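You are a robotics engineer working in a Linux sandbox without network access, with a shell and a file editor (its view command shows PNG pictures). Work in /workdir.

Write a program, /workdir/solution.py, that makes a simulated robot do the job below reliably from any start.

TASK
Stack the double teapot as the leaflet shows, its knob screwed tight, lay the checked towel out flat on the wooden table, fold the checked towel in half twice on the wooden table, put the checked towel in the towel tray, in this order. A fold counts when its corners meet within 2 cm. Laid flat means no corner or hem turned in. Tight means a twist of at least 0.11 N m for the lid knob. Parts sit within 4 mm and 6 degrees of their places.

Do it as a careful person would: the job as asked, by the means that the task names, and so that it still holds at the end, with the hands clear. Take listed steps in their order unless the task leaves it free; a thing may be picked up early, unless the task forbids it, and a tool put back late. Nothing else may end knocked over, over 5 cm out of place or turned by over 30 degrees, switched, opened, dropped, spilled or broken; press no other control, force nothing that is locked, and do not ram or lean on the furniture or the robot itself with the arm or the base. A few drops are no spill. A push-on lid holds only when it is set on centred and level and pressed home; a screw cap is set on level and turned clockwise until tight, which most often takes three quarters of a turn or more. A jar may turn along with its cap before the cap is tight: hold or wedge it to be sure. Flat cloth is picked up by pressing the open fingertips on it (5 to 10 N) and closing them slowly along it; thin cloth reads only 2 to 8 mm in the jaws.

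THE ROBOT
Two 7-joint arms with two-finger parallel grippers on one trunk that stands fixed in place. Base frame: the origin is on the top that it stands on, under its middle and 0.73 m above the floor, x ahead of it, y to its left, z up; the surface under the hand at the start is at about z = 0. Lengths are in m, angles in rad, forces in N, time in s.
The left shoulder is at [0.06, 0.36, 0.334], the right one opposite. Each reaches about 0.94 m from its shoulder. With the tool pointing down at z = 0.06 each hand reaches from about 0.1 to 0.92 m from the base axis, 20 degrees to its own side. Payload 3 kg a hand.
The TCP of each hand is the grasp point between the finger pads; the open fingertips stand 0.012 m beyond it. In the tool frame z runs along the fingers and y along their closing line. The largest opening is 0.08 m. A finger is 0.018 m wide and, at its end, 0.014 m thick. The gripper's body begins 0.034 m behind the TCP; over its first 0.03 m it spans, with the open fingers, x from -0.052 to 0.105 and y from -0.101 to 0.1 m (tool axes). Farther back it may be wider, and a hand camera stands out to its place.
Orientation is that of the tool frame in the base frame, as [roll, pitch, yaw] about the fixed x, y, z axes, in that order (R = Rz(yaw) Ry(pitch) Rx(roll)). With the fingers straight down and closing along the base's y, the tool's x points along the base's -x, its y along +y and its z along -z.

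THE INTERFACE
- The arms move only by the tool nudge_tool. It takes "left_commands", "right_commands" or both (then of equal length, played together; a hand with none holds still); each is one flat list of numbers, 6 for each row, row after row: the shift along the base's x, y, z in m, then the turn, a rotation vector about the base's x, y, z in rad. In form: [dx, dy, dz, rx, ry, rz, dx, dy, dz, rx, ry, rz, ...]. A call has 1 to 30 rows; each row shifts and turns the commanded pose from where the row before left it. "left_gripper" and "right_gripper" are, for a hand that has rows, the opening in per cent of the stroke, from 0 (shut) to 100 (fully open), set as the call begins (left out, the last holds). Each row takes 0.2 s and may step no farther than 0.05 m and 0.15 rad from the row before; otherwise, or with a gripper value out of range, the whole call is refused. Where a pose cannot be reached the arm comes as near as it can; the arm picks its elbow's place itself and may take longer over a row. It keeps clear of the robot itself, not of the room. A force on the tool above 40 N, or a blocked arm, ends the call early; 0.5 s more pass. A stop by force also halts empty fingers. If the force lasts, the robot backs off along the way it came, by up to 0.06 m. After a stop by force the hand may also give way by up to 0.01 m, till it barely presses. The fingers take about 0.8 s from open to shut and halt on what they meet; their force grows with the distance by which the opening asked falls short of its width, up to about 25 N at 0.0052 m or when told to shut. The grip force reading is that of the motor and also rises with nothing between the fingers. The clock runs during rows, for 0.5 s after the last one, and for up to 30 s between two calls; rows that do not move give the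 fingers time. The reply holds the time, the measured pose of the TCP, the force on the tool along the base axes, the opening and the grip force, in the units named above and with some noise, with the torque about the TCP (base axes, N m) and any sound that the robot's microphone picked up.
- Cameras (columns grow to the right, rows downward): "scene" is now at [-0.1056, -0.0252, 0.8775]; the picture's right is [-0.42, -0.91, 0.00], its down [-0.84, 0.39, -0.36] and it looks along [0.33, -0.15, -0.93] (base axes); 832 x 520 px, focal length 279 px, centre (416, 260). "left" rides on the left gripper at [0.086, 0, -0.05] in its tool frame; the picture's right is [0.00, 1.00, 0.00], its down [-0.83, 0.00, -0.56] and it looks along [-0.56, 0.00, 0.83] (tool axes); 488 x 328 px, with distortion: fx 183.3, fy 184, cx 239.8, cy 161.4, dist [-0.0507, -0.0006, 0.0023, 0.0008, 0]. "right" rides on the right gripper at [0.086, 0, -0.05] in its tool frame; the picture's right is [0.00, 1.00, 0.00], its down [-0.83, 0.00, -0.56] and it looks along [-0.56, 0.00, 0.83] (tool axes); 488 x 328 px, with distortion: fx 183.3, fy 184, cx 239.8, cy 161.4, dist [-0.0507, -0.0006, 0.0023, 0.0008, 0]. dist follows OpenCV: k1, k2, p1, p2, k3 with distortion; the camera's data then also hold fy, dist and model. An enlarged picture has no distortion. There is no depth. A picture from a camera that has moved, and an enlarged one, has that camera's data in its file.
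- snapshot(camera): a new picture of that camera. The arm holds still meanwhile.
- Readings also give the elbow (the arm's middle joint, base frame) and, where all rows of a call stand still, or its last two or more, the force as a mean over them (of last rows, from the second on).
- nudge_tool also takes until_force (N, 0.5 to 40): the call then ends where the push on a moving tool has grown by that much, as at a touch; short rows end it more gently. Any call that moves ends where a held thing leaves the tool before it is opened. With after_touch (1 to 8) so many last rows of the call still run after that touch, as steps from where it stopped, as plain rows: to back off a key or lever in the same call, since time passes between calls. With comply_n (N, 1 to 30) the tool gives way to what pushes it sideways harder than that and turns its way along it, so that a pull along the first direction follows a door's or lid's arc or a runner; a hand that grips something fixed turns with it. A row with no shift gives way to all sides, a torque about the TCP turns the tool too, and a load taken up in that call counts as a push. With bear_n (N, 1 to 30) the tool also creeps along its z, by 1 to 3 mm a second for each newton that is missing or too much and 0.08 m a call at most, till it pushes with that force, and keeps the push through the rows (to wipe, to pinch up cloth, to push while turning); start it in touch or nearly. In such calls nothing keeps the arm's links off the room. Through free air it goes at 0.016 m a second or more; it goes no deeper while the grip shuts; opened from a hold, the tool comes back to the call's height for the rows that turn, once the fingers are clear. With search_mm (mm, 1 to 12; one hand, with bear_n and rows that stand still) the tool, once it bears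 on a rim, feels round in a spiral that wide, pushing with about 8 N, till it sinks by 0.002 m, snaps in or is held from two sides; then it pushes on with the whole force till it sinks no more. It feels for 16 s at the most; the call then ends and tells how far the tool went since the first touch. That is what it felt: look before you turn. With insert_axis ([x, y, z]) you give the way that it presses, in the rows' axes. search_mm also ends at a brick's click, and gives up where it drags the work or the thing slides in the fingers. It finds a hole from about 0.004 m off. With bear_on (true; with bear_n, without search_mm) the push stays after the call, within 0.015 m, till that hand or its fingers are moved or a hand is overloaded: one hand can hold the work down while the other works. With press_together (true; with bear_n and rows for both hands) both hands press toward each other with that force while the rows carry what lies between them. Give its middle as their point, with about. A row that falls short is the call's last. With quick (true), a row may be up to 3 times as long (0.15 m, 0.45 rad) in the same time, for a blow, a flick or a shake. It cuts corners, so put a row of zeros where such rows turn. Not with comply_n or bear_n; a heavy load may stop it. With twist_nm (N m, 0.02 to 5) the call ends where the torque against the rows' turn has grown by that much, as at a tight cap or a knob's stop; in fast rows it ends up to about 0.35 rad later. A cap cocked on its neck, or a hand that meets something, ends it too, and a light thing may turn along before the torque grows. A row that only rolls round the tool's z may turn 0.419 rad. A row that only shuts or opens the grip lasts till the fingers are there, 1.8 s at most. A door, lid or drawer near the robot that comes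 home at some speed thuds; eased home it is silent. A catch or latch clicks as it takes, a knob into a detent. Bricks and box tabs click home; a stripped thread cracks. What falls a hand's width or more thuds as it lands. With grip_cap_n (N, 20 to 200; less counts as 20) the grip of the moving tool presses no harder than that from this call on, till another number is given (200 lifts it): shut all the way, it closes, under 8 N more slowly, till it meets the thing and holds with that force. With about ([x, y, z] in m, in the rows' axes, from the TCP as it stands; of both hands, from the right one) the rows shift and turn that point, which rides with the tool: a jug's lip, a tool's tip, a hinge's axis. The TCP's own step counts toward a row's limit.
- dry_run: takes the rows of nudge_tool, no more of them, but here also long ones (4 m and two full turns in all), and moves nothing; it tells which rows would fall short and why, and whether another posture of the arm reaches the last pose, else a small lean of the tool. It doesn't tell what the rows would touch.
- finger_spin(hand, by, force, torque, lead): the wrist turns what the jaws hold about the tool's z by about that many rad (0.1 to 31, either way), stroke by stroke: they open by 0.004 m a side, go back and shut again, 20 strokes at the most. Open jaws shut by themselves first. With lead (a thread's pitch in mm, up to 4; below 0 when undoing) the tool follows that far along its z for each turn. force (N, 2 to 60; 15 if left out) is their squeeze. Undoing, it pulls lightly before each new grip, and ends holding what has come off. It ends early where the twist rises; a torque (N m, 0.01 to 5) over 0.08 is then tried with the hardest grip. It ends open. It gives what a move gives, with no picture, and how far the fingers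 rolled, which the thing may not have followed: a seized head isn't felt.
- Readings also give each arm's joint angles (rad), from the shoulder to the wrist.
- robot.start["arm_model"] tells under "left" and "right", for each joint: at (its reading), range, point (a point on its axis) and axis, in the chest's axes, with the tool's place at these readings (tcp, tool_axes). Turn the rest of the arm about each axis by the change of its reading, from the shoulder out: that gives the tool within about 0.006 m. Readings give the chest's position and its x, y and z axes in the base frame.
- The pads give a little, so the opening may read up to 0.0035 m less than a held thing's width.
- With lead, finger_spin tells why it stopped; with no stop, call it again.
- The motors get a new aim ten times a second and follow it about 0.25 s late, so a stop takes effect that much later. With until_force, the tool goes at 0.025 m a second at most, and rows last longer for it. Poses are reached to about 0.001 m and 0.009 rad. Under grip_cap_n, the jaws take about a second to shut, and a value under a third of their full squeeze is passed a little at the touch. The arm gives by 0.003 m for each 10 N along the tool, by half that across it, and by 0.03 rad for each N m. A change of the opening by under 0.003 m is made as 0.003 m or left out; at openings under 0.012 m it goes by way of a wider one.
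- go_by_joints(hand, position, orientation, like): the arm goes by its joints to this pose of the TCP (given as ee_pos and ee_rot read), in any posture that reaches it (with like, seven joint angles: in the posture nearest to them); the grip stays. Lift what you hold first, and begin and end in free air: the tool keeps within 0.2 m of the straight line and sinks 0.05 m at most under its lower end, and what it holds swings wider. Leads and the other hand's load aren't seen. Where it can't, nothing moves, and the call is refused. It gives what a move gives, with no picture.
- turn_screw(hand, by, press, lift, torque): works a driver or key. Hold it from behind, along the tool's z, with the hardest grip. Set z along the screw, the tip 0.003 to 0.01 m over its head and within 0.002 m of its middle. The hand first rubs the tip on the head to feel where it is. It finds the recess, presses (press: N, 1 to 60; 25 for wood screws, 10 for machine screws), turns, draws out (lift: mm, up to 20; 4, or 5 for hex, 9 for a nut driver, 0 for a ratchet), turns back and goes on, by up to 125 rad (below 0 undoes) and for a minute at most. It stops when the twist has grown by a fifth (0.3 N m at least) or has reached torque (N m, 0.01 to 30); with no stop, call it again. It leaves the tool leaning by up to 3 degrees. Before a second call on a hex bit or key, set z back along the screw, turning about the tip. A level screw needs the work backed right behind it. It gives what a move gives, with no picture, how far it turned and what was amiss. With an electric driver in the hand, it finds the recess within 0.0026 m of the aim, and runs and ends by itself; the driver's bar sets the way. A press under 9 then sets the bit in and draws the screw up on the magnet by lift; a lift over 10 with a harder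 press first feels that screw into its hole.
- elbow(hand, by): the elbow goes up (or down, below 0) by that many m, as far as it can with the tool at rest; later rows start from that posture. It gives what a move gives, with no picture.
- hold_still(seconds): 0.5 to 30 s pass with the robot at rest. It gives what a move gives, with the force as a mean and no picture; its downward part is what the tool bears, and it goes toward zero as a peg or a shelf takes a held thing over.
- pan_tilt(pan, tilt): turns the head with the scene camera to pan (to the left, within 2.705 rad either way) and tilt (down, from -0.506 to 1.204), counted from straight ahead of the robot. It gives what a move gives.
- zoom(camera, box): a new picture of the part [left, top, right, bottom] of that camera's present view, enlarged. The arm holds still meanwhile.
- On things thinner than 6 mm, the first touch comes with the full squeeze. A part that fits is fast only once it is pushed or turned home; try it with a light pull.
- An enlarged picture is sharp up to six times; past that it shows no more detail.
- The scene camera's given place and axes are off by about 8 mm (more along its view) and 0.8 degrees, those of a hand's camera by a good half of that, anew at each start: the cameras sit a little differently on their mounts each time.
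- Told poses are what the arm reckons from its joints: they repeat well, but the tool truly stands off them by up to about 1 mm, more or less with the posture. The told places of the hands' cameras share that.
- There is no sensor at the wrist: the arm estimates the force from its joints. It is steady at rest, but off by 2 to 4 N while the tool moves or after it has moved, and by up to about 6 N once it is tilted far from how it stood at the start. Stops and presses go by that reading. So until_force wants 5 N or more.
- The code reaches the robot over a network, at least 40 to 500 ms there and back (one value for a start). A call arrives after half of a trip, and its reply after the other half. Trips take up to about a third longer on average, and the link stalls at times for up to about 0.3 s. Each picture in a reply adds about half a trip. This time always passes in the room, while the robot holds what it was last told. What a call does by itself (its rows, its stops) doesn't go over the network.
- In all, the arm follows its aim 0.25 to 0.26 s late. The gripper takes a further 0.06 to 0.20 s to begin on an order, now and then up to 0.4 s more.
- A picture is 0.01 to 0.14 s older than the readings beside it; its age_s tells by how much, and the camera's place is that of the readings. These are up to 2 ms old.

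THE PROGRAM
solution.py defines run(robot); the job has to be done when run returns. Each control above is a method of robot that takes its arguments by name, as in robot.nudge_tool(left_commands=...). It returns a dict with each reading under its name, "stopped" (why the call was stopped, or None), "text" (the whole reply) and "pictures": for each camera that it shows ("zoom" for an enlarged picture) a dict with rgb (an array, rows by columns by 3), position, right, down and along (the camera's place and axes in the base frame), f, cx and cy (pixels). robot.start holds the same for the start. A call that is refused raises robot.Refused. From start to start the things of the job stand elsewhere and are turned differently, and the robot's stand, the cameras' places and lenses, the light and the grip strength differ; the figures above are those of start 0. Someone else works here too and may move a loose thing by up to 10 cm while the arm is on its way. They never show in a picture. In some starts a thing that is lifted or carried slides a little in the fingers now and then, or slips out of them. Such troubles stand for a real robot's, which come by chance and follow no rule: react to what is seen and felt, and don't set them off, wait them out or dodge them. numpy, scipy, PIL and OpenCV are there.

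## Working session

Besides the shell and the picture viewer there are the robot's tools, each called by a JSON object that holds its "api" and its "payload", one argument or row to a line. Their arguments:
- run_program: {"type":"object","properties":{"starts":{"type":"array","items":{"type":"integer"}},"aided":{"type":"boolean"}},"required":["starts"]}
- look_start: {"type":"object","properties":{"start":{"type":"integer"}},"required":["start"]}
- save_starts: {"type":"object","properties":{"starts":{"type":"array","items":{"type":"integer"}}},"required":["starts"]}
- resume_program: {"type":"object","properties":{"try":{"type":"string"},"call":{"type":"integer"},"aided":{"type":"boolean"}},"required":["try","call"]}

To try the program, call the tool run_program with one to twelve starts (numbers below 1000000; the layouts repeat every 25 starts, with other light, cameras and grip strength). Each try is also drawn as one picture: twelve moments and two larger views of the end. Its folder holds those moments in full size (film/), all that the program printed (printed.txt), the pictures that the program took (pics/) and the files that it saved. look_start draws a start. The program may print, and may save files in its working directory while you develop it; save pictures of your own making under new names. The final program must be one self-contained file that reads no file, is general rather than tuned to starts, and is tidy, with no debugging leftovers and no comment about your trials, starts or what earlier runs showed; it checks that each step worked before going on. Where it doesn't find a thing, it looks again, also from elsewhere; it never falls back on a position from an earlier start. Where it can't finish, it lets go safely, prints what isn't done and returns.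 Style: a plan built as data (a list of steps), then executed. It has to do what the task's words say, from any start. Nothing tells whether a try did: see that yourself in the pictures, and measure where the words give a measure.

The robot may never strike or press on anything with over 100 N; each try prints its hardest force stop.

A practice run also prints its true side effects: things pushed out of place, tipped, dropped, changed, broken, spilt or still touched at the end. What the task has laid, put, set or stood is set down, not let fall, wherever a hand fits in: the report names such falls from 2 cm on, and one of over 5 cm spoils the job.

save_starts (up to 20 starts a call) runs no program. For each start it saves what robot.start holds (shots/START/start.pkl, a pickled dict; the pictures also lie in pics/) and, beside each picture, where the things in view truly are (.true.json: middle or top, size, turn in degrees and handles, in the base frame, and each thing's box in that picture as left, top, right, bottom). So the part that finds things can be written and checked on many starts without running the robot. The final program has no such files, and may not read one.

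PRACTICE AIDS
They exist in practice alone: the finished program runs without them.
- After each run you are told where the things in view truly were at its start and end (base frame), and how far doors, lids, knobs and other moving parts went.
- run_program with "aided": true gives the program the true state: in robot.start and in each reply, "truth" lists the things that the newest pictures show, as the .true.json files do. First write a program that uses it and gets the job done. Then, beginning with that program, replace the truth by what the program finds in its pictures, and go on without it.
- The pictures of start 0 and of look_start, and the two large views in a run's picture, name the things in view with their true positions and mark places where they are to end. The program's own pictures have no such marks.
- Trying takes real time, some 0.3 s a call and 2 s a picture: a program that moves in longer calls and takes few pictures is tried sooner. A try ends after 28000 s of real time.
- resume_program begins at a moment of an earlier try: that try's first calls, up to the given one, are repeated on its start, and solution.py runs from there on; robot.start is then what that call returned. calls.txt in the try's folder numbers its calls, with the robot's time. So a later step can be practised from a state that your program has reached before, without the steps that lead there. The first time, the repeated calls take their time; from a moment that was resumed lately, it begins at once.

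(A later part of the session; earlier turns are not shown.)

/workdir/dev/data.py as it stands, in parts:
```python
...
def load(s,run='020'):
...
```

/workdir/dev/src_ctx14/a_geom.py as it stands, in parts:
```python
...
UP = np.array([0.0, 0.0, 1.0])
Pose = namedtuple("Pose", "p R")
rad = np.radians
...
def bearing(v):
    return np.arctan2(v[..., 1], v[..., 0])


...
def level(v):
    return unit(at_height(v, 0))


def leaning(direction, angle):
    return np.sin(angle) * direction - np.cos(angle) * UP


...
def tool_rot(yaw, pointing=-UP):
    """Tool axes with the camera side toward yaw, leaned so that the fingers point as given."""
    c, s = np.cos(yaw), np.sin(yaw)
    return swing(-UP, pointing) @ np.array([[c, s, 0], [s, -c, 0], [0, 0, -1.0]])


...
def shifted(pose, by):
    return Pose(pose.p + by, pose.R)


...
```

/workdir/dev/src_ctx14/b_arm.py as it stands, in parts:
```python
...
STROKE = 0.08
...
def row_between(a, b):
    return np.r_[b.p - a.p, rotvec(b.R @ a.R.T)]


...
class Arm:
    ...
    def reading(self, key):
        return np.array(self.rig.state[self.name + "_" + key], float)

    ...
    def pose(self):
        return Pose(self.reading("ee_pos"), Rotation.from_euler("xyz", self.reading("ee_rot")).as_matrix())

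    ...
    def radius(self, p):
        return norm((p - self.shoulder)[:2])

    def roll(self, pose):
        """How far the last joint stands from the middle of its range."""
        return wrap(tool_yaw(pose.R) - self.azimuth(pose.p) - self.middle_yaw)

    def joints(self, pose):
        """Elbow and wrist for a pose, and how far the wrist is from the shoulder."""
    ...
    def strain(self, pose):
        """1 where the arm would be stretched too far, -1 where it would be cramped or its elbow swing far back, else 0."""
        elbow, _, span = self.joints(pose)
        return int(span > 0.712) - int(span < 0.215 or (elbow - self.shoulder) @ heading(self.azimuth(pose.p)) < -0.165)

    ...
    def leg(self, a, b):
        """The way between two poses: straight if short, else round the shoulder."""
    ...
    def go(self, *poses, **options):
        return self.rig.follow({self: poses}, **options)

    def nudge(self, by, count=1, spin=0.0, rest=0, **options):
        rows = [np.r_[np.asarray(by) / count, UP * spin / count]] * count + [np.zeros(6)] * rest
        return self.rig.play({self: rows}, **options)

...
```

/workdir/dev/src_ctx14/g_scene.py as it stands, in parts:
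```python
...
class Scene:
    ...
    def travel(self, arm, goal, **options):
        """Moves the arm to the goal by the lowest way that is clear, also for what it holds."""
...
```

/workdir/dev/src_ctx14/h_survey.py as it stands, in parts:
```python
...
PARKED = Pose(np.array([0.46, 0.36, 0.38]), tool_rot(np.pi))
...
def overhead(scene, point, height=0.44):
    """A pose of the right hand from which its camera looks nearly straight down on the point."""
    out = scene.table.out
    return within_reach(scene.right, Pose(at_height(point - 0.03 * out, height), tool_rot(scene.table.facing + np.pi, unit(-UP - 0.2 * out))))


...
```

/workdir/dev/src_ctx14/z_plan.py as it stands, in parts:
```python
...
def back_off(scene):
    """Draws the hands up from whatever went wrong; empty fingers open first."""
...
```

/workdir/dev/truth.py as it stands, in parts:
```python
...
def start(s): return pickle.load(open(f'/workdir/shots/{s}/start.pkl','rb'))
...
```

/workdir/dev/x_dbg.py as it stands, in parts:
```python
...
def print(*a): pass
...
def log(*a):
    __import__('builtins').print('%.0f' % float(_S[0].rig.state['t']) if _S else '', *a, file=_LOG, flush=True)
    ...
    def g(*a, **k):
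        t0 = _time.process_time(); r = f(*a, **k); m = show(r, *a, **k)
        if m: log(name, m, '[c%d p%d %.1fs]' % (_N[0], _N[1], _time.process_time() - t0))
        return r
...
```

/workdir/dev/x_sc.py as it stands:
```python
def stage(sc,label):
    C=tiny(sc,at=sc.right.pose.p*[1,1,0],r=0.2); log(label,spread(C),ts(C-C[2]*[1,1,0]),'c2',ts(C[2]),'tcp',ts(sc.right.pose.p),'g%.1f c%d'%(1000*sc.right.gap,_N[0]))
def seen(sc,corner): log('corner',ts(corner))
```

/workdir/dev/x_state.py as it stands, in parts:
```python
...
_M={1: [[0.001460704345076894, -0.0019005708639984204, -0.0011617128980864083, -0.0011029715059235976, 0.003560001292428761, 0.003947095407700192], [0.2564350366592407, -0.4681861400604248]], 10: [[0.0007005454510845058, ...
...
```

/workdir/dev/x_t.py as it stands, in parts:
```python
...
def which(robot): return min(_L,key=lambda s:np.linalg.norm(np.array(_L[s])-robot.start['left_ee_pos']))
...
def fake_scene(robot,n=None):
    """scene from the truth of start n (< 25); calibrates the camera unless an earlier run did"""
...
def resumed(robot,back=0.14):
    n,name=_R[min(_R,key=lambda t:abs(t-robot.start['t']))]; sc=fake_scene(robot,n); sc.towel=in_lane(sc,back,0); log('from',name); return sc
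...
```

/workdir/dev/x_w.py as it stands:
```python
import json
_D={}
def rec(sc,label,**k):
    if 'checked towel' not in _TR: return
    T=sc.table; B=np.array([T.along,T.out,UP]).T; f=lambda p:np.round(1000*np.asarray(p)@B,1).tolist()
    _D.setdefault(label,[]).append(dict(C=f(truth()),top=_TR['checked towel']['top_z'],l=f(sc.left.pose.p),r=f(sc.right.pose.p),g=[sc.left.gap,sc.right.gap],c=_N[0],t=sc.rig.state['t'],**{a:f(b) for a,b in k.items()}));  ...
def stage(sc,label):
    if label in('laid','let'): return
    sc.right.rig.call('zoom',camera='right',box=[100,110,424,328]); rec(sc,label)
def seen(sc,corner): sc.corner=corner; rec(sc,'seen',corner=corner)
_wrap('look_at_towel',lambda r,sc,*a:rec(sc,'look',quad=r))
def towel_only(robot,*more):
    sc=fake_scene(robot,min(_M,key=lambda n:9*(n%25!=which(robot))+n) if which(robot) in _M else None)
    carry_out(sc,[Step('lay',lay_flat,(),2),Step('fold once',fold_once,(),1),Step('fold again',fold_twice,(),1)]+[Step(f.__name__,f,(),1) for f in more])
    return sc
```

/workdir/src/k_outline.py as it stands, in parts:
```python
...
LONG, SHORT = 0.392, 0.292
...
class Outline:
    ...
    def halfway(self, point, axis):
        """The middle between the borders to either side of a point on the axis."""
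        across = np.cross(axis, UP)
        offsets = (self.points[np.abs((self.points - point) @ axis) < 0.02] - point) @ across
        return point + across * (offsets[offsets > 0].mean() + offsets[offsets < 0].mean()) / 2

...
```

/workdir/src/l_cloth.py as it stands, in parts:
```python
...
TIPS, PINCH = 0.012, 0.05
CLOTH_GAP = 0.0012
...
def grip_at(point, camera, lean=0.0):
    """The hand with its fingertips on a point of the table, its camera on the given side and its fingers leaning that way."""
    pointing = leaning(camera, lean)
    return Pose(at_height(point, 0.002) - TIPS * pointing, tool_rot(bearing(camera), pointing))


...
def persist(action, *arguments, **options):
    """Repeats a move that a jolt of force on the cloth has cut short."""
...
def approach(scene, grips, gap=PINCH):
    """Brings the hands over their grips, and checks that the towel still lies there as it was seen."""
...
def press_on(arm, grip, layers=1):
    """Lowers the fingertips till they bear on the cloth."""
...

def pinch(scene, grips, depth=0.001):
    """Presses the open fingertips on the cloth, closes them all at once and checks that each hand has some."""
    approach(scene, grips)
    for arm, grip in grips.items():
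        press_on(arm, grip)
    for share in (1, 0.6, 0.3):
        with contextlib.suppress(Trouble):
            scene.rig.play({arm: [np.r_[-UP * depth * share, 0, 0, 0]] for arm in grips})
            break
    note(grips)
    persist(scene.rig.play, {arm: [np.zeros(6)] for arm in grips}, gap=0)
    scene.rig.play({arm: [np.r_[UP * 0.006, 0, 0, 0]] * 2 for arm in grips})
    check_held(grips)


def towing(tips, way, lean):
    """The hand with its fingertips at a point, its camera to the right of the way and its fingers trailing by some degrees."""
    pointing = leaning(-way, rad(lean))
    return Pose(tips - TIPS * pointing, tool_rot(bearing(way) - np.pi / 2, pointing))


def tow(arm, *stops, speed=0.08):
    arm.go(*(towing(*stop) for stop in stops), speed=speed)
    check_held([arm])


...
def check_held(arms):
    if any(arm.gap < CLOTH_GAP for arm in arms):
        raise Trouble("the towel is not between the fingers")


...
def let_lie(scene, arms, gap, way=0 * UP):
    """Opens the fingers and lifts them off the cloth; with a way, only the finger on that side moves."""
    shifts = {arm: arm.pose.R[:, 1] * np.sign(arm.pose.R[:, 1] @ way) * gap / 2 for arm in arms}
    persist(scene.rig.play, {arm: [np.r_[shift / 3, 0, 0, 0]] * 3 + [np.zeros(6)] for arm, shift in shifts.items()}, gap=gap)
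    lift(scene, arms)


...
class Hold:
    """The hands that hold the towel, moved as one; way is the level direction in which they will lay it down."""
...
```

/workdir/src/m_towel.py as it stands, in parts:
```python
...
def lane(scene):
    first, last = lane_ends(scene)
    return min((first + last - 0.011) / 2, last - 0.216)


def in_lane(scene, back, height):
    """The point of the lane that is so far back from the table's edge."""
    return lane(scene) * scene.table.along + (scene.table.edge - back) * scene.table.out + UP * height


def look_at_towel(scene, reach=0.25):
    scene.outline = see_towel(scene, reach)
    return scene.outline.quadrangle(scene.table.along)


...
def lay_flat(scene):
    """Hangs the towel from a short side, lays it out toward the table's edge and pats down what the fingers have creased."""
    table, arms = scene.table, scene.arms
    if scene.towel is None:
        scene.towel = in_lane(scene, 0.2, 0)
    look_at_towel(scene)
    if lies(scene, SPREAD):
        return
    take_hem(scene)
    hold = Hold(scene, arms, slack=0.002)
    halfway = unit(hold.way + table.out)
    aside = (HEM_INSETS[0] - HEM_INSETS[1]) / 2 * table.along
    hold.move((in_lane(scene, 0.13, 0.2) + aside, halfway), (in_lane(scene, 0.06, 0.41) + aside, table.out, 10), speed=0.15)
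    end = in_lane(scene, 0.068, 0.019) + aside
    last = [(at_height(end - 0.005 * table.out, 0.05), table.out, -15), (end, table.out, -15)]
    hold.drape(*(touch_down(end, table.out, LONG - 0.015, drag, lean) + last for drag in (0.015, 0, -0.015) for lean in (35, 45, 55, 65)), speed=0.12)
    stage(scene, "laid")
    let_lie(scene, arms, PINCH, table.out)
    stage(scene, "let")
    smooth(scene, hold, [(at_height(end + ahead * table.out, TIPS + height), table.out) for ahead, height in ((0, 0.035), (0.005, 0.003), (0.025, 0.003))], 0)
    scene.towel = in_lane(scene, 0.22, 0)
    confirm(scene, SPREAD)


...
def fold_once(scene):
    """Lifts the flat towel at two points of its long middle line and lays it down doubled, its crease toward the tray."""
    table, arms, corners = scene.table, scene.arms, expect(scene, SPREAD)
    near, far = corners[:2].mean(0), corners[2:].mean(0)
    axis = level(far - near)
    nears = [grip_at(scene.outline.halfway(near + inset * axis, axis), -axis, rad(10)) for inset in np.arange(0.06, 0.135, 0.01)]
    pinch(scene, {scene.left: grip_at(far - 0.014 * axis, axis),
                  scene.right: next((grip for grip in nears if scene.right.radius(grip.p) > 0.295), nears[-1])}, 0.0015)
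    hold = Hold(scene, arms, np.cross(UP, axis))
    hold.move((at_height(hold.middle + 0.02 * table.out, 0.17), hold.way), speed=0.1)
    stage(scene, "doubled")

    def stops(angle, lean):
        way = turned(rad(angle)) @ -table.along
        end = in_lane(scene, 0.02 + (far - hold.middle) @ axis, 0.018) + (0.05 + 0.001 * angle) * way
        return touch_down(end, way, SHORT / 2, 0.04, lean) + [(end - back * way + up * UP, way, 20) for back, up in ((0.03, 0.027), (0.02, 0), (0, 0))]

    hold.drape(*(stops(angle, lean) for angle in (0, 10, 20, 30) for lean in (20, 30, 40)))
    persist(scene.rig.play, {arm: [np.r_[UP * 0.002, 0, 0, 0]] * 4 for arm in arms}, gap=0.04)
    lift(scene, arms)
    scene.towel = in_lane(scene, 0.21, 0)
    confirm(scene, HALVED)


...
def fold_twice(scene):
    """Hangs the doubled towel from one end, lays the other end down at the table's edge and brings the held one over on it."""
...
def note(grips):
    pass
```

View /workdir/pics/m0.png

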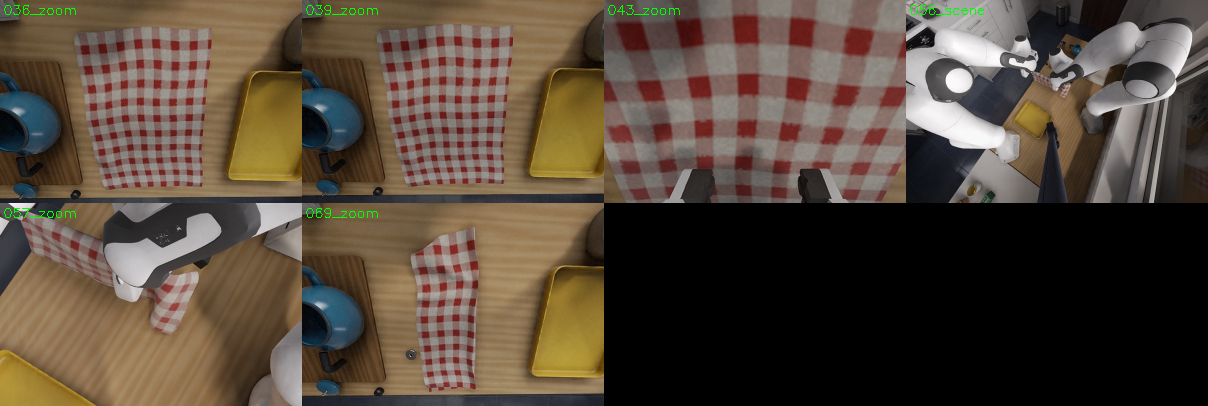

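```bash
cd /workdir && cat dev/x_d.py | cut -c1-330; ./sm 120 200 | tr ';' '\n' | head; ./sm 126 200 | tr ';' '\n'; sed -n '/^def run/,$p' runs/126_start5/solution.py 2>/dev/null | tail -12; tail -12 runs/132_start5/joints.txt | cut -d' ' -f1,16-21
```

```text
def shot(sc,label,r=0.26):
    C=tiny(sc,r=r); log(label,ts(C),'j',np.round(sc.right.reading('joint angles'),1)); return C
def section(sc,p,axis):
    side=np.cross(axis,UP); q=sc.outline.points[np.abs((sc.outline.points-p)@axis)<0.02]; u=(q-p)@side
    return p+side*(u[u>0.03].mean()+u[u<-0.03].mean())/2
def fold_long(sc,inset=0.08):
    T=sc.table; c=expect(sc,SPREAD); near,far=c[:2].mean(0),c[2:].mean(0); ax=level(far-near)
    p=section(sc,near+inset*ax,ax); log('section',ts(p-near-inset*ax),ts(c))
    grips={sc.left:grip_at(far-0.014*ax,ax),sc.right:grip_at(p,-ax,rad(10))}
    approach(sc,grips); pinch(sc,grips,0.0015)
    hold=Hold(sc,sc.arms,np.cross(UP,ax)); back=0.015+(far-hold.middle)@ax
    hold.move((at_height(hold.middle+0.02*T.out,0.17),hold.way),speed=0.1); shot(sc,'up')
    hold.drape(in_lane(sc,back,0.025)-0.06*T.along,-T.along,SHORT/2,20,0.04)
    let_lie(sc,sc.arms,PINCH); sc.towel=in_lane(sc,0.21,0)
    c=look_at_towel(sc); C=truth(); log('F1',np.round(1000*sides_of(c)),ts(c),ts(C),ts(C[0]-C[3]),ts(C[1]-C[2]),'c%d'%_N[0])
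def pairs(sc,label,pic=True):
    if pic: sc.right.rig.call('zoom',camera='right',box=[0,0,488,328])
    C=truth(); log(label,spread(C),ts(C[0]-C[3]),ts(C[1]-C[2]),'c0',ts(C[0]),'c1',ts(C[1]),'tcp',ts(sc.right.pose.p),'g%.1f j%s c%d'%(1000*sc.right.gap,np.round(sc.right.reading('joint angles')[4:],1),_N[0])); return C
def pat(sc,p,cam,gap,layers=2):
    a=sc.right; g=grip_at(p,cam); sc.travel(a,shifted(g,UP*0.03),gap=gap); press_on(a,g,layers); a.go(shifted(a.pose,0.03*UP),speed=0.1)
def to_edge(sc,c,over=0.034):
    T=sc.table; ax=level(c[2]+c[3]-c[0]-c[1]); far=c[2:].mean(0)
    g=grip_at(far-0.1*ax,T.along); R=swing(ax,T.out); goal=far+(T.edge+over-far@T.out)*T.out
    slide(sc,sc.right,[g,Pose(goal+R@(g.p-far),R@g.R)]); return goal
def edge_grip(sc,far,lean=33,gap=0.056):
    T=sc.table; a=sc.right; th=rad(lean); pointing=leaning(-T.out,th); n=T.out*np.cos(th)-UP*np.sin(th)
    P=at_height(far+(T.edge+0.003-far@T.out)*T.out,0.006); g=Pose(P-TIPS*pointing+gap/2*n,tool_rot(bearing(T.along),pointing))
    sc.travel(a,shifted(g,0.055*UP),gap=gap); a.go(g,speed=0.06); pairs(sc,'at edge')
    move_one_finger(sc,[a],np.r_[np.linspace(gap,0.013,6),0],n); sc.rig.play({a:[np.zeros(6)]}); pairs(sc,'gripped')
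def lean_to(sc,s,z,lean,t=None):
    T=sc.table; a=sc.right; t=a.pose.p@T.along if t is None else t; pointing=leaning(T.out,rad(lean))
    return Pose(t*T.along+s*T.out+z*UP-TIPS*pointing,tool_rot(bearing(T.along),pointing))
def corners4(sc,label):
    sc.right.rig.call('zoom',camera='right',box=[0,0,488,328]); C=truth(); o=C[2]*[1,1,0]
    log(label,spread(C),ts(C-o),'c2',ts(o),'tip',ts(sc.right.pose.p+TIPS*sc.right.pose.R[:,2]-o),'top',_TR['checked towel']['top_z'],'j%s c%d'%(np.round(sc.right.reading('joint angles')[4:],1),_N[0]))

5: from 119:5:25
 see .1138 [289 393 291 392] mis 11 c3 o0.99 t0.01 z [1 1]
 section [2,0,0] [[205,-18,0],[494,-11,0],[474,382,0],[183,374,0]]
 pinch l 2.8 r 2.4
 up [[326,404,25],[347,30,17],[373,34,16],[337,391,24]] j [ 0.3 -0.4 0.4 2.9 0.1 0.8 -0.3]
 F1 [148. 405. 132. 398.] [[259,-9,0],[407,-7,0],[390,398,0],[259,389,0]] [[394,398,2],[393,1,1],[407,-5,1],[403,385,1]] [-9,13,1] [-13,6,0] c24
 

5: from 120:5:38
 up [-12,12,1] [-30,-1,2] c1-tcp [-7,-60,18] z170 0.171
 s0 [0,13,-1] [-9,6,0] c1-tcp [-20,-59,14] z166 0.166
 s1 [-22,13,0] [-17,4,0] c1-tcp [27,-58,1] z116 0.116
 s2 [-11,13,1] [-24,8,0] c1-tcp [111,-75,1] z44 0.045
 s3 [-7,13,0] [-17,8,0] c1-tcp [119,-77,1] z18 0.018
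 s4 [-4,13,-1] [-4,11,0] c1-tcp [134,-77,1] z18 0.019
 open [-4,13,-1] [-4,11,0] c1-tcp [134,-76,1] z26 0.015
 free [-4,13,-1] [-4,11,0] c1-tcp [134,-77,1] z76 0.015
 
    sc.right.rig.call('zoom',camera='right',box=[0,0,488,328]); C=truth(); o=C[2]*[1,1,0]
    log(label,spread(C),ts(C-o),'c2',ts(o),'tip',ts(sc.right.pose.p+TIPS*sc.right.pose.R[:,2]-o),'top',_TR['checked towel']['top_z'],'j%s c%d'%(np.round(sc.right.reading('joint angles')[4:],1),_N[0]))
def off(sc,label):
    sc.right.rig.call('zoom',camera='right',box=[0,0,488,328]); C=truth(); log(label,ts(C[0]-C[3]),ts(C[1]-C[2]),'c1-tcp',ts(C[1]-sc.right.pose.p*[1,1,0]),'z%.0f'%(1000*sc.right.pose.p[2]),_TR['checked towel']['top_z'])
def run(robot):
    sc=resumed(robot,0.21); T=sc.table; hold=Hold(sc,sc.arms,np.cross(UP,level(sc.left.pose.p-sc.right.pose.p))); way=-T.along
    end=at_height(hold.middle-0.02*T.out,0.025); end=end+(lane(sc)-0.06-end@T.along)*T.along; L=SHORT/2; drag=0.04; lean=20
    top=at_height(end-(L+drag)*way,L+0.02); off(sc,'up')
    for i,st in enumerate([(top,way,lean),(top+(drag+0.03)*way-0.05*UP,way,lean),(at_height(end-0.03*way,0.045),way,20),(at_height(end-0.02*way,0.018),way,20),(at_height(end,0.018),way,20)]):
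        hold.move(st,speed=0.08); off(sc,'s%d'%i)
    persist(sc.rig.play,{a:[np.r_[UP*0.002,0,0,0]]*4 for a in sc.arms},gap=0.04); off(sc,'open')
    lift(sc,sc.arms); off(sc,'free')
11 0.49 0.026 0.014 0.308 -0.182 0.015
12 0.49 0.026 0.014 0.308 -0.182 0.015
13 0.489 0.026 0.014 0.308 -0.182 0.015
14 0.49 0.026 0.026 0.308 -0.182 0.026
15 0.504 0.04 0.17 0.323 -0.167 0.17
19 0.597 -0.062 0.165 0.404 -0.259 0.167
20 0.487 0.049 0.045 0.293 -0.148 0.046
21 0.465 0.07 0.017 0.272 -0.127 0.019
22 0.465 0.07 0.025 0.272 -0.127 0.027
23 0.465 0.07 0.075 0.272 -0.127 0.077
24 0.46 0.36 0.379 0.272 -0.127 0.077
25 0.46 0.36 0.379 0.355 -0.112 0.365
```

```bash
cd /workdir && cat > dev/x_e.py <<'E'
def run(robot):
    n=which(robot); _M.setdefault(n,_M[5]); sc=fake_scene(robot,n); T=sc.table; a=sc.right
    sc.travel(sc.left,PARKED,gap=STROKE); sc.travel(a,overhead(sc,in_lane(sc,0.22,0)),gap=STROKE); log('lane',lane(sc),T.edge)
    for cam in (-1,1):
      for lean in (0,10,15,20):
        best_=None; why=''
        for inset in np.arange(0.11,0.0,-0.015):
            p=in_lane(sc,0.012+LONG-inset,0); pt=leaning(-T.out,rad(lean)); g=Pose(p+0.002*UP-TIPS*pt,tool_rot(bearing(cam*T.out),pt))
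            poses=[a.leg(a.pose,shifted(g,0.05*UP))(0.5),shifted(g,0.05*UP),g,shifted(g,0.1*UP+0.015*T.out),shifted(g,0.156*UP+0.025*T.out)]
            r=robot.dry_run(right_commands=np.ravel([row_between(x,y) for x,y in zip([a.pose]+poses,poses)]).tolist())
            if any('fall short' in k for k in r): why=r['text'][-230:].replace('\n',' '); break
            best_='%.3f r%.3f strain%s roll%.0f'%(inset,a.radius(g.p),[a.strain(q) for q in poses[1:]],np.degrees(a.roll(g)))
        log(cam,lean,best_,why[:200])
E
./mx dev/x_w.py
```

```text
(no output)
```

{"api": "run_program", "payload": {
  "starts": [5,10],
  "aided": true
}}

```text
start 5: the program ran to its end; ended at 28 s after 61 calls; force stops 0; side effects: none; picture: runs/133_start5/film.png
truly, at the start (base frame, m): enamel kettle middle [0.559, -0.315, 0.06], turned 45.0 degrees; enamel teapot middle [0.733, -0.476, 0.045], turned 49.0 degrees; tea strainer middle [0.85, -0.352, 0.032], turned -153.0 degrees; teapot lid middle [0.762, -0.23, 0.026], turned 89.0 degrees; knob collar middle [0.516, -0.124, 0.004], turned 52.0 degrees; lid knob middle [0.677, -0.117, 0.01], turned -78.0 degrees; checked towel middle [0.387, -0.03, 0.01], its own corners [[0.573, -0.005, 0.001], [0.36, 0.169, 0.001], [0.385, -0.038, 0.012], [0.399, -0.235, 0.002]], 60% lying open; wooden table top [0.265, -0.251, 0.0], turned 135.0 degrees; towel tray top [0.156, 0.129, 0.004], turned 133.0 degrees; teapot leaflet middle [0.49, -0.661, 0.133], turned 138.0 degrees; drying board middle [0.622, -0.339, 0.005], turned 135.0 degrees
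truly, at the end (base frame, m): enamel kettle middle [0.559, -0.315, 0.06], turned 45.0 degrees; enamel teapot middle [0.733, -0.476, 0.045], turned 49.0 degrees; tea strainer middle [0.85, -0.352, 0.032], turned -153.0 degrees; teapot lid middle [0.762, -0.23, 0.026], turned 89.0 degrees; knob collar middle [0.516, -0.124, 0.004], turned 52.0 degrees; lid knob middle [0.677, -0.117, 0.01], turned -78.0 degrees; checked towel middle [0.387, -0.03, 0.01], its own corners [[0.573, -0.005, 0.001], [0.36, 0.169, 0.001], [0.385, -0.038, 0.012], [0.399, -0.235, 0.002]], 60% lying open; wooden table top [0.265, -0.251, 0.0], turned 135.0 degrees; towel tray top [0.156, 0.129, 0.004], turned 133.0 degrees

start 10: the program ran to its end; ended at 16 s after 54 calls; force stops 0; side effects: none; picture: runs/133_start10/film.png
truly, at the start (base frame, m): enamel kettle middle [0.372, -0.518, 0.06], turned 0.0 degrees; enamel teapot middle [0.339, -0.67, 0.05], turned 0.0 degrees; tea strainer middle [0.419, -0.772, 0.028], turned -91.0 degrees; teapot lid middle [0.502, -0.679, 0.03], turned 175.0 degrees; knob collar middle [0.549, -0.342, 0.004], turned -88.0 degrees; lid knob middle [0.525, -0.57, 0.02], turned -174.0 degrees; checked towel middle [0.348, -0.244, 0.01], its own corners [[0.512, -0.336, 0.001], [0.447, -0.069, 0.001], [0.344, -0.247, 0.013], [0.234, -0.414, 0.002]], 60% lying open; wooden table top [0.21, -0.265, 0.0], turned 90.0 degrees; towel tray top [0.362, 0.058, 0.004], turned 86.0 degrees; teapot leaflet middle [0.109, -0.71, 0.133], turned 86.0 degrees; towel tray middle [0.362, 0.058, 0.015], turned 86.0 degrees; drying board middle [0.4, -0.58, 0.005], turned 90.0 degrees
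truly, at the end (base frame, m): enamel kettle middle [0.372, -0.518, 0.06], turned 0.0 degrees; enamel teapot middle [0.339, -0.67, 0.05], turned 0.0 degrees; tea strainer middle [0.419, -0.772, 0.028], turned -91.0 degrees; teapot lid middle [0.502, -0.679, 0.03], turned 175.0 degrees; knob collar middle [0.549, -0.342, 0.004], turned -88.0 degrees; lid knob middle [0.525, -0.57, 0.02], turned -174.0 degrees; checked towel middle [0.348, -0.244, 0.01], its own corners [[0.512, -0.336, 0.001], [0.447, -0.069, 0.001], [0.344, -0.247, 0.013], [0.234, -0.414, 0.002]], 60% lying open; wooden table top [0.21, -0.265, 0.0], turned 90.0 degrees; towel tray top [0.362, 0.058, 0.004], turned 86.0 degrees
```

```bash
cd /workdir && cut -c1-250 runs/133_start*/log.txt
```

```text
7 lane 0.231 0.612
7 -1 0 0.065 r0.249 strain[-1, -1, -1, -1] roll-76 right hand would fall short: row 2, 3, 4, 5 (row 2: joint 4 at its end (1 is at the shoulder); short by 0.066 m and 0.035 rad; another posture of the arm reaches the last pose)
7 -1 10 0.035 r0.226 strain[-1, -1, -1, -1] roll-80 right hand would fall short: row 2, 4 (row 2: joint 4 at its end (1 is at the shoulder); short by 0.042 m and 0.0 rad; another posture of the arm reaches the last pose)
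7 -1 15 0.020 r0.214 strain[-1, -1, -1, -1] roll-82 right hand would fall short: row 3 (row 3: the arm would meet the robot's body; short by 0.01 m and 0.0 rad; another posture of the arm reaches the last pose)
7 -1 20 0.005 r0.203 strain[-1, -1, -1, -1] roll-84 
7 1 0 None right hand would fall short: row 3 (row 3: joint 3, 7 at its end (1 is at the shoulder); short by 0.015 m and 0.0 rad; another posture of the arm reaches the last pose)
7 1 10 0.035 r0.226 strain[-1, -1, -1, -1] roll100 right hand would fall short: row 2, 4 (row 2: joint 4 at its end (1 is at the shoulder); short by 0.043 m and 0.332 rad; another posture of the arm reaches the last pose)
7 1 15 0.020 r0.214 strain[-1, -1, -1, -1] roll98 right hand would fall short: row 2 (row 2: joint 4 at its end (1 is at the shoulder); short by 0.025 m and 0.192 rad; another posture of the arm reaches the last pose)
7 1 20 0.005 r0.203 strain[-1, -1, -1, -1] roll96 
6 lane 0.3310113267570427 0.4118994949366117
6 -1 0 0.020 r0.242 strain[-1, -1, -1, -1] roll-37 right hand would fall short: row 2, 3, 4, 5 (row 2: joint 4 at its end (1 is at the shoulder); short by 0.066 m and 0.035 rad; another posture of the arm reaches the last pose)
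6 -1 10 0.005 r0.230 strain[-1, -1, -1, -1] roll-36 
6 -1 15 0.005 r0.231 strain[-1, 0, -1, 0] roll-36 
6 -1 20 0.005 r0.232 strain[0, 0, 0, 0] roll-37 
6 1 0 0.080 r0.302 strain[0, 0, 0, 0] roll141 right hand would fall short: row 2, 3, 4 (row 2: joint 4 at its end (1 is at the shoulder); short by 0.006 m and 0.052 rad; another posture of the arm reaches the last pose)
6 1 10 0.035 r0.259 strain[-1, 0, 0, 0] roll143 right hand would fall short: row 2, 3, 4 (row 2: the arm would meet the robot's body; short by 0.007 m and 0.052 rad; another posture of the arm reaches the last pose)
6 1 15 0.005 r0.231 strain[-1, 0, -1, 0] roll144 
6 1 20 0.005 r0.232 strain[0, 0, 0, 0] roll143 
```

```bash
cd /workdir && python - <<'E'
p='/workdir/src/m_towel.py'; s=open(p).read()
a=s.index('    nears = ['); b=s.index('    hold = Hold(scene, arms, np.cross(UP, axis))')
s=s[:a]+'''    pinch(scene, {scene.left: grip_at(far - 0.014 * axis, axis), scene.right: grip_at(scene.outline.halfway(near + 0.055 * axis, axis), -axis, rad(12))}, 0.0015)
'''+s[b:]
s=s.replace('end = in_lane(scene, 0.068, 0.019)','end = in_lane(scene, 0.063, 0.019)')
open(p,'w').write(s)
E
cat > dev/x_e.py <<'E'
def run(robot):
    sc=resumed(robot,0.22); fold_once(sc); fold_twice(sc)
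E
./mx dev/x_w.py dev/x_sc.py
```

```text
(no output)
```

{"api": "resume_program", "payload": {
  "try": "119_start5",
  "call": 25,
  "aided": true
}}

```text
start 5: the program crashed; ended at 92 s after 15 calls; force stops 3, the hardest at 40 N; side effects: check towel is still touched; picture: runs/134_start5/film.png
truly, at the start (base frame, m): enamel kettle middle [0.559, -0.315, 0.06], turned 45.0 degrees; enamel teapot middle [0.733, -0.476, 0.045], turned 49.0 degrees; tea strainer middle [0.85, -0.352, 0.032], turned -153.0 degrees; teapot lid middle [0.762, -0.23, 0.026], turned 89.0 degrees; knob collar middle [0.516, -0.124, 0.004], turned 52.0 degrees; lid knob middle [0.677, -0.117, 0.01], turned -78.0 degrees; checked towel middle [0.387, -0.03, 0.01], its own corners [[0.573, -0.005, 0.001], [0.36, 0.169, 0.001], [0.385, -0.038, 0.012], [0.399, -0.235, 0.002]], 60% lying open; wooden table top [0.265, -0.251, 0.0], turned 135.0 degrees; towel tray top [0.156, 0.129, 0.004], turned 133.0 degrees; teapot leaflet middle [0.49, -0.661, 0.133], turned 138.0 degrees; drying board middle [0.622, -0.339, 0.005], turned 135.0 degrees
truly, at the end (base frame, m): enamel kettle middle [0.559, -0.315, 0.06], turned 45.0 degrees; enamel teapot middle [0.733, -0.476, 0.045], turned 49.0 degrees; tea strainer middle [0.85, -0.352, 0.032], turned -153.0 degrees; teapot lid middle [0.762, -0.23, 0.026], turned 89.0 degrees; lid knob middle [0.677, -0.117, 0.01], turned -78.0 degrees; checked towel middle [0.371, -0.115, 0.002], its own corners [[0.411, 0.131, 0.001], [0.133, -0.156, 0.001], [0.342, -0.355, 0.001], [0.596, -0.052, 0.001]], 97% lying open; wooden table top [0.265, -0.251, 0.0], turned 135.0 degrees; towel tray top [0.156, 0.129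, 0.004], turned 133.0 degrees; towel tray middle [0.156, 0.129, 0.015], turned 133.0 degrees; drying board middle [0.622, -0.339, 0.005], turned 135.0 degrees
Traceback (most recent call last):
  File "solution.py", line 2145, in run
    sc=resumed(robot,0.22); fold_once(sc); fold_twice(sc)
                            ~~~~~~~~~^^^^
  File "solution.py", line 1792, in fold_once
    pinch(scene, {scene.left: grip_at(far - 0.014 * axis, axis), scene.right: grip_at(scene.outline.halfway(near + 0.055 * axis, axis), -axis, rad(12))}, 0.0015)
    ~~~~~^^^^^^^^^^^^^^^^^^^^^^^^^^^^^^^^^^^^^^^^^^^^^^^^^^^^^^^^^^^^^^^^^^^^^^^^^^^^^^^^^^^^^^^^^^^^^^^^^^^^^^^^^^^^^^^^^^^^^^^^^^^^^^^^^^^^^^^^^^^^^^^^^^^^^^^^
  File "solution.py", line 2027, in g
    t0 = _time.process_time(); r = f(*a, **k); m = show(r, *a, **k)
                                   ~^^^^^^^^^
  File "solution.py", line 1528, in pinch
    check_held(grips)
    ~~~~~~~~~~^^^^^^^
  File "solution.py", line 1568, in check_held
    raise Trouble("the towel is not between the fingers")
<run_path>.Trouble: the towel is not between the fingers
```

```bash
cd /workdir && ./sm 134 200 | tr ';' '\n'; C=4 dev/last 12 0.62 134
```

```text
5: from 119:5:25
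 see .1137 [290 393 291 392] mis 12 c3 o0.99 t0.01 z [1 1]
 
```

View /workdir/pics/m0.png

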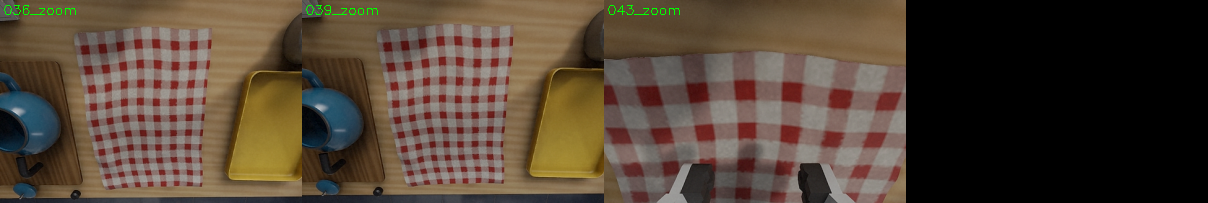

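```bash
cd /workdir && cat runs/134_start5/log.txt | cut -c1-200; cut -d' ' -f1,9-21,28- runs/134_start5/joints.txt | tail -9; sed -n 28,40p dev/x_dbg.py | cut -c1-400
```

```text
64 from 119:5:25
66   see 0.1137 [290 393 291 392] mis 12 c3 open 0.99 top 0.01 z [1 1]
83    spike in row 1 (right hand 10
86    spike in row 1 (right hand 11
88    spike in row 1 (right hand 13
7 0.22 0.117 0.291 2.976 -0.393 0.271 0.061 0.49 0.026 0.039 0.276 -0.214 0.039 0.497 0.5 0.1 2.1
8 0.218 0.117 0.293 2.976 -0.389 0.269 0.058 0.489 0.026 0.014 0.276 -0.214 0.039 0.497 0.5 2.7 2.2
9 0.314 0.243 0.14 2.929 -0.602 0.197 0.216 0.489 0.026 0.014 0.277 -0.214 0.015 0.496 0.5 2.1 9.8
10 0.309 0.239 0.147 2.93 -0.595 0.197 0.209 0.489 0.026 0.014 0.277 -0.214 0.016 0.496 0.5 1.9 2.4
11 0.309 0.241 0.145 2.93 -0.597 0.195 0.211 0.489 0.026 0.014 0.277 -0.214 0.016 0.496 0.5 1.2 2.1
12 0.309 0.243 0.147 2.929 -0.597 0.197 0.211 0.489 0.026 0.014 0.277 -0.214 0.015 0.497 0.5 0.6 2.2
13 0.312 0.241 0.141 2.93 -0.602 0.192 0.215 0.489 0.026 0.014 0.278 -0.213 0.016 0.028 0.0 0.9 3.1
14 0.314 0.244 0.138 2.927 -0.606 0.192 0.218 0.489 0.025 0.014 0.278 -0.213 0.015 0.028 0.0 1.3 9.5
15 0.25 0.178 0.232 2.951 -0.497 0.232 0.136 0.489 0.026 0.026 0.278 -0.213 0.028 0.028 0.0 1.0 1.6
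    if 'right_joint angles' in r: __import__('builtins').print(_N[0],*np.round(np.r_[r['left_joint angles'],r['right_joint angles'],r['left_ee_pos'],r['right_ee_pos'],r['left_elbow'],r['right_elbow'],r['left_finger_gap']*10,r['right_finger_gap']*10,r['left_wrist_force'][2],r['right_wrist_force'][2]],3),file=_JL,flush=True)
    for t in r.get('truth') or []: _TR[t['name']] = t
    extra = [x for x in r['text'].split('\n') if 'heard' in x or 'short' in x or 'reach' in x]
    if r['stopped'] and 'limit at 40' in r['stopped']: log('   spike',r['stopped'][8:28],_N[0])
    elif (r['stopped'] and 'as was asked' not in r['stopped']) or extra: log('   call', _N[0], str(r['stopped'])[8:80], [x[:5] + x[x.rfind('(row'):][:75] for x in extra], r.get('right_ee_pos'))
    return r
Rig.call = _traced_call
def _wrap(name, show):
    f = globals()[name]
    def g(*a, **k):
        t0 = _time.process_time(); r = f(*a, **k); m = show(r, *a, **k)
        if m: log(name, m, '[c%d p%d %.1fs]' % (_N[0], _N[1], _time.process_time() - t0))
        return r
```

```bash
cd /workdir && python - <<'E'
import glob,re,numpy as np,os
rows=[]
for d in sorted(glob.glob('runs/*')):
    if not(os.path.exists(d+'/joints.txt') and os.path.exists(d+'/log.txt')): continue
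    J={}
    for l in open(d+'/joints.txt'):
        v=l.split()
        if len(v)==31: J[int(v[0])]=np.array(v[1:],float)
    sp={}
    for l in open(d+'/log.txt'):
        m=re.search(r'spike.*\((left|right).* (\d+)$',l.strip())
        if m: sp[int(m[2])]=m[1]
    ks=sorted(J)
    for a,b in zip(ks,ks[1:]):
        for h,o,p,g in (('left',0,14,26),('right',7,17,27)):
            z=J[b][p+2]; moved=np.abs(J[b][p:p+2]-J[a][p:p+2]).max()
            if z<0.0185 and J[a][p+2]<0.0185 and moved<0.004: rows.append((h=='right',J[b][o+1],J[b][o+3],J[b][o+5],sp.get(b)==h))
R=np.array(rows,float); print(len(R))
for h in (0,1):
    for lo,hi in ((-1,0.05),(0.05,0.15),(0.15,0.3),(0.3,0.5),(0.5,0.8),(0.8,3)):
        m=(R[:,0]==h)&(R[:,3]>=lo)&(R[:,3]<hi)
        if m.any(): print('LR'[h],lo,hi,m.sum(),'%.2f'%R[m,4].mean(),'j4 %.2f'%R[m,2].mean())
E
grep -h -A3 "limit at 40" -r runs/134_start5/*.txt | head -5
```

```text
930
L -1 0.05 4 0.00 j4 2.74
L 0.05 0.15 27 0.00 j4 2.63
L 0.15 0.3 209 0.00 j4 2.50
L 0.3 0.5 128 0.00 j4 2.23
L 0.5 0.8 76 0.00 j4 1.76
L 0.8 3 12 0.00 j4 0.87
R -1 0.05 57 0.21 j4 2.86
R 0.05 0.15 41 0.15 j4 2.77
R 0.15 0.3 190 0.05 j4 2.58
R 0.3 0.5 80 0.00 j4 2.27
R 0.5 0.8 88 0.00 j4 2.08
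R 0.8 3 18 0.00 j4 1.15
```

```bash
cd /workdir && cat > dev/t_spike.py <<'E'
import glob,re,numpy as np,os,pickle
from scipy.spatial.transform import Rotation as Ro
S=pickle.load(open(sorted(glob.glob('/workdir/shots/*/start.pkl'))[0],'rb'))['arm_model']
def fk(h,q):
    m=S[h]; R=np.eye(3); p=np.zeros(3); A=[];P=[]
    for at,pt,ax,x in zip(m['at'],m['point'],m['axis'],q):
        a=R@np.array(ax); c=R@np.array(pt)+p; A.append(a);P.append(c); Q=Ro.from_rotvec(a*(x-at)).as_matrix(); R=Q@R; p=Q@(p-c)+c
    t=R@np.array(m['tcp'])+p; J=np.array([np.r_[np.cross(a,t-c),a*0.3] for a,c in zip(A,P)]).T
    return R@np.array(m['tool_axes'][2]),np.linalg.svd(J)[1][-1]
rows=[]
for d in sorted(glob.glob('/workdir/runs/*')):
    if not(os.path.exists(d+'/joints.txt') and os.path.exists(d+'/log.txt')): continue
    J={int(v[0]):np.array(v[1:],float) for v in map(str.split,open(d+'/joints.txt')) if len(v)==31}
    sp={int(m[2]):m[1] for m in (re.search(r'spike.*\((left|right).* (\d+)$',l.strip()) for l in open(d+'/log.txt')) if m}
    ks=sorted(J)
    for a,b in zip(ks,ks[1:]):
        for h,o,p,g in (('left',0,14,26),('right',7,17,27)):
            if J[b][p+2]<0.0185 and J[a][p+2]<0.0185 and np.abs(J[b][p:p+2]-J[a][p:p+2]).max()<0.004:
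                z,s=fk(h,J[b][o:o+7]); rows.append((h=='right',J[b][o+1],J[b][o+3],J[b][o+5],sp.get(b)==h,np.degrees(np.arccos(-z[2])),s))
R=np.array(rows,float)
for name,c,bins in (('j4',2,[0,2.4,2.6,2.7,2.8,2.9,3.1]),('lean',5,[0,3,7,11,16,50]),('sv',6,[0,.02,.03,.04,.05,.06,.08,1])):
  for h in (0,1):
    print(name,'LR'[h],*['<%g: %d/%d'%(hi,R[m,4].sum(),m.sum()) for lo,hi in zip(bins,bins[1:]) for m in [(R[:,0]==h)&(R[:,c]>=lo)&(R[:,c]<hi)] if m.any()],sep=' | ')
E
python dev/t_spike.py
```

```text
j4 | L | <2.4: 0/211 | <2.6: 0/206 | <2.7: 0/33 | <2.8: 0/6
j4 | R | <2.4: 0/165 | <2.6: 3/169 | <2.7: 0/43 | <2.8: 1/22 | <2.9: 6/32 | <3.1: 17/43
lean | L | <3: 0/159 | <16: 0/202 | <50: 0/11
lean | R | <3: 12/397 | <7: 0/1 | <11: 12/47 | <16: 3/5 | <50: 0/18
sv | L | <0.04: 0/4 | <0.06: 0/14 | <0.08: 0/117 | <1: 0/321
sv | R | <0.03: 0/2 | <0.04: 6/20 | <0.05: 10/32 | <0.06: 8/71 | <0.08: 3/177 | <1: 0/172/workdir/dev/t_spike.py:19: RuntimeWarning: invalid value encountered in arccos
  z,s=fk(h,J[b][o:o+7]); rows.append((h=='right',J[b][o+1],J[b][o+3],J[b][o+5],sp.get(b)==h,np.degrees(np.arccos(-z[2])),s))
```

```bash
cd /workdir; cat > dev/x_e.py <<'E'
def run(robot):
    sc=resumed(robot,0.22); a=sc.right; T=sc.table; C=look_at_towel(sc); near=C[:2].mean(0); ax=level(C[2:].mean(0)-near)
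    for dt,ds,lean,cam in ((0,0.055,22,1),(0.1,0.055,28,1),(-0.1,0.055,22,1),(-0.05,0.13,28,1),(0.06,0.14,22,1),(0,0.22,28,1),(0.09,0.25,17,1),(-0.09,0.25,22,1)):
        pt=leaning(-ax,rad(lean)); g=Pose(near+ds*ax+dt*T.along+(0.002+0.009*np.sin(rad(lean)))*UP-TIPS*pt,tool_rot(bearing(cam*ax),pt))
        try:
            sc.travel(a,shifted(g,0.05*UP),gap=PINCH); a.go(shifted(g,0.025*UP)); press_on(a,g); z=a.pose.p[2]-g.p[2]; j=a.reading('joint angles')
            persist(a.nudge,-0.0015*UP); F=a.reading('wrist_force')[2]; persist(a.nudge,0*UP,gap=0); a.nudge(0.012*UP,2); g1=a.gap; a.nudge(0.04*UP,2); g2=a.gap; a.nudge(-0.045*UP,2); let_lie(sc,[a],PINCH)
            log(dt,ds,lean,'z%.1f F%.0f j4 %.2f j6 %.2f gap %.1f %.1f'%(1000*z,F,j[3],j[5],1000*g1,1000*g2))
        except Trouble as e: log(dt,ds,lean,str(e)[:80]); back_off(sc)
    look_at_towel(sc)
E
./mx dev/x_w.py dev/x_sc.py
```

```text
(no output)
```

{"api": "resume_program", "payload": {
  "try": "119_start5",
  "call": 25,
  "aided": true
}}

```text
start 5: the program ran to its end; ended at 234 s after 88 calls; force stops 2, the hardest at 40 N; side effects: none; picture: runs/135_start5/film.png
truly, at the start (base frame, m): enamel kettle middle [0.559, -0.315, 0.06], turned 45.0 degrees; enamel teapot middle [0.733, -0.476, 0.045], turned 49.0 degrees; tea strainer middle [0.85, -0.352, 0.032], turned -153.0 degrees; teapot lid middle [0.762, -0.23, 0.026], turned 89.0 degrees; knob collar middle [0.516, -0.124, 0.004], turned 52.0 degrees; lid knob middle [0.677, -0.117, 0.01], turned -78.0 degrees; checked towel middle [0.387, -0.03, 0.01], its own corners [[0.573, -0.005, 0.001], [0.36, 0.169, 0.001], [0.385, -0.038, 0.012], [0.399, -0.235, 0.002]], 60% lying open; wooden table top [0.265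, -0.251, 0.0], turned 135.0 degrees; towel tray top [0.156, 0.129, 0.004], turned 133.0 degrees; teapot leaflet middle [0.49, -0.661, 0.133], turned 138.0 degrees; drying board middle [0.622, -0.339, 0.005], turned 135.0 degrees
truly, at the end (base frame, m): enamel kettle middle [0.559, -0.315, 0.06], turned 45.0 degrees; enamel teapot middle [0.733, -0.476, 0.045], turned 49.0 degrees; tea strainer middle [0.85, -0.352, 0.032], turned -153.0 degrees; teapot lid middle [0.762, -0.23, 0.026], turned 89.0 degrees; lid knob middle [0.677, -0.117, 0.01], turned -78.0 degrees; checked towel middle [0.354, -0.124, 0.004], its own corners [[0.36, 0.106, 0.001], [0.128, -0.134, 0.001], [0.318, -0.357, 0.001], [0.57, -0.095, 0.001]], 85% lying open; wooden table top [0.265, -0.251, 0.0], turned 135.0 degrees; towel tray top [0.156, 0.129, 0.004], turned 133.0 degrees
```

```bash
cd /workdir && cut -c1-150 runs/135*/log.txt
```

```text
64 from 119:5:25
66   see 0.1137 [289 392 292 393] mis 12 c3 open 0.99 top 0.01 z [1 1]
79    spike in row 1 (right hand 8
88 0 0.055 22 z-0.5 F4 j4 2.85 j6 0.42 gap 2.4 2.4
110 0.1 0.055 28 z-0.7 F4 j4 2.70 j6 0.59 gap 2.4 2.4
119    spike in row 1 (right hand 29
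128 -0.1 0.055 22 z-0.8 F3 j4 2.85 j6 0.43 gap 2.2 2.2
146 -0.05 0.13 28 z-0.7 F6 j4 2.56 j6 0.70 gap 2.2 2.2
168 0.06 0.14 22 z-0.8 F4 j4 2.56 j6 0.59 gap 2.1 2.1
185 0 0.22 28 z-0.7 F7 j4 2.24 j6 0.87 gap 2.9 2.9
206 0.09 0.25 17 z-0.3 F7 j4 2.25 j6 0.66 gap 2.8 2.8
226 -0.09 0.25 22 z-0.7 F7 j4 2.22 j6 0.78 gap 3.5 3.5
233   see 0.0963 [293 362 293 334] mis 54 c88 open 0.85 top 0.028 z [1 1]
```

```bash
cd /workdir && python - <<'E'
p='/workdir/src/l_cloth.py'; s=open(p).read()
a=s.index('def pinch('); b=s.index('def towing')
s=s[:a]+'''def pinch(scene, grips, depth=0.001):
    """Presses the open fingertips on the cloth and closes them all at once; a hand that gets none tries again."""
    def play(arms, shift, count=1, **options):
        scene.rig.play({arm: [np.r_[UP * shift, 0, 0, 0]] * count for arm in arms}, **options)

    approach(scene, grips)
    empty = list(grips)
    for _ in range(4):
        for arm in empty:
            press_on(arm, grips[arm])
        for share in (1, 0.6, 0.3):
            with contextlib.suppress(Trouble):
                play(empty, -depth * share)
                break
        note(grips)
        persist(play, empty, 0, gap=0)
        empty = [arm for arm in grips if arm.gap < CLOTH_GAP]
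        play(empty or grips, 0.006, 2)
        if not empty:
            break
        play(empty, 0, gap=PINCH)
    check_held(grips)


'''+s[b:]
s=s.replace('''    if any(arm.gap < CLOTH_GAP for arm in arms):''','''    if not all(CLOTH_GAP <= arm.gap < 0.02 for arm in arms):''')
open(p,'w').write(s)
p='/workdir/src/m_towel.py'; s=open(p).read()
s=s.replace('near + 0.055 * axis, axis), -axis, rad(12))','near + 0.065 * axis, axis), -axis, rad(15))')
open(p,'w').write(s)
E
cat > dev/x_e.py <<'E'
def run(robot):
    sc=resumed(robot,0.22); fold_once(sc); fold_twice(sc)
E
./mx dev/x_w.py dev/x_sc.py
```

```text
(no output)
```

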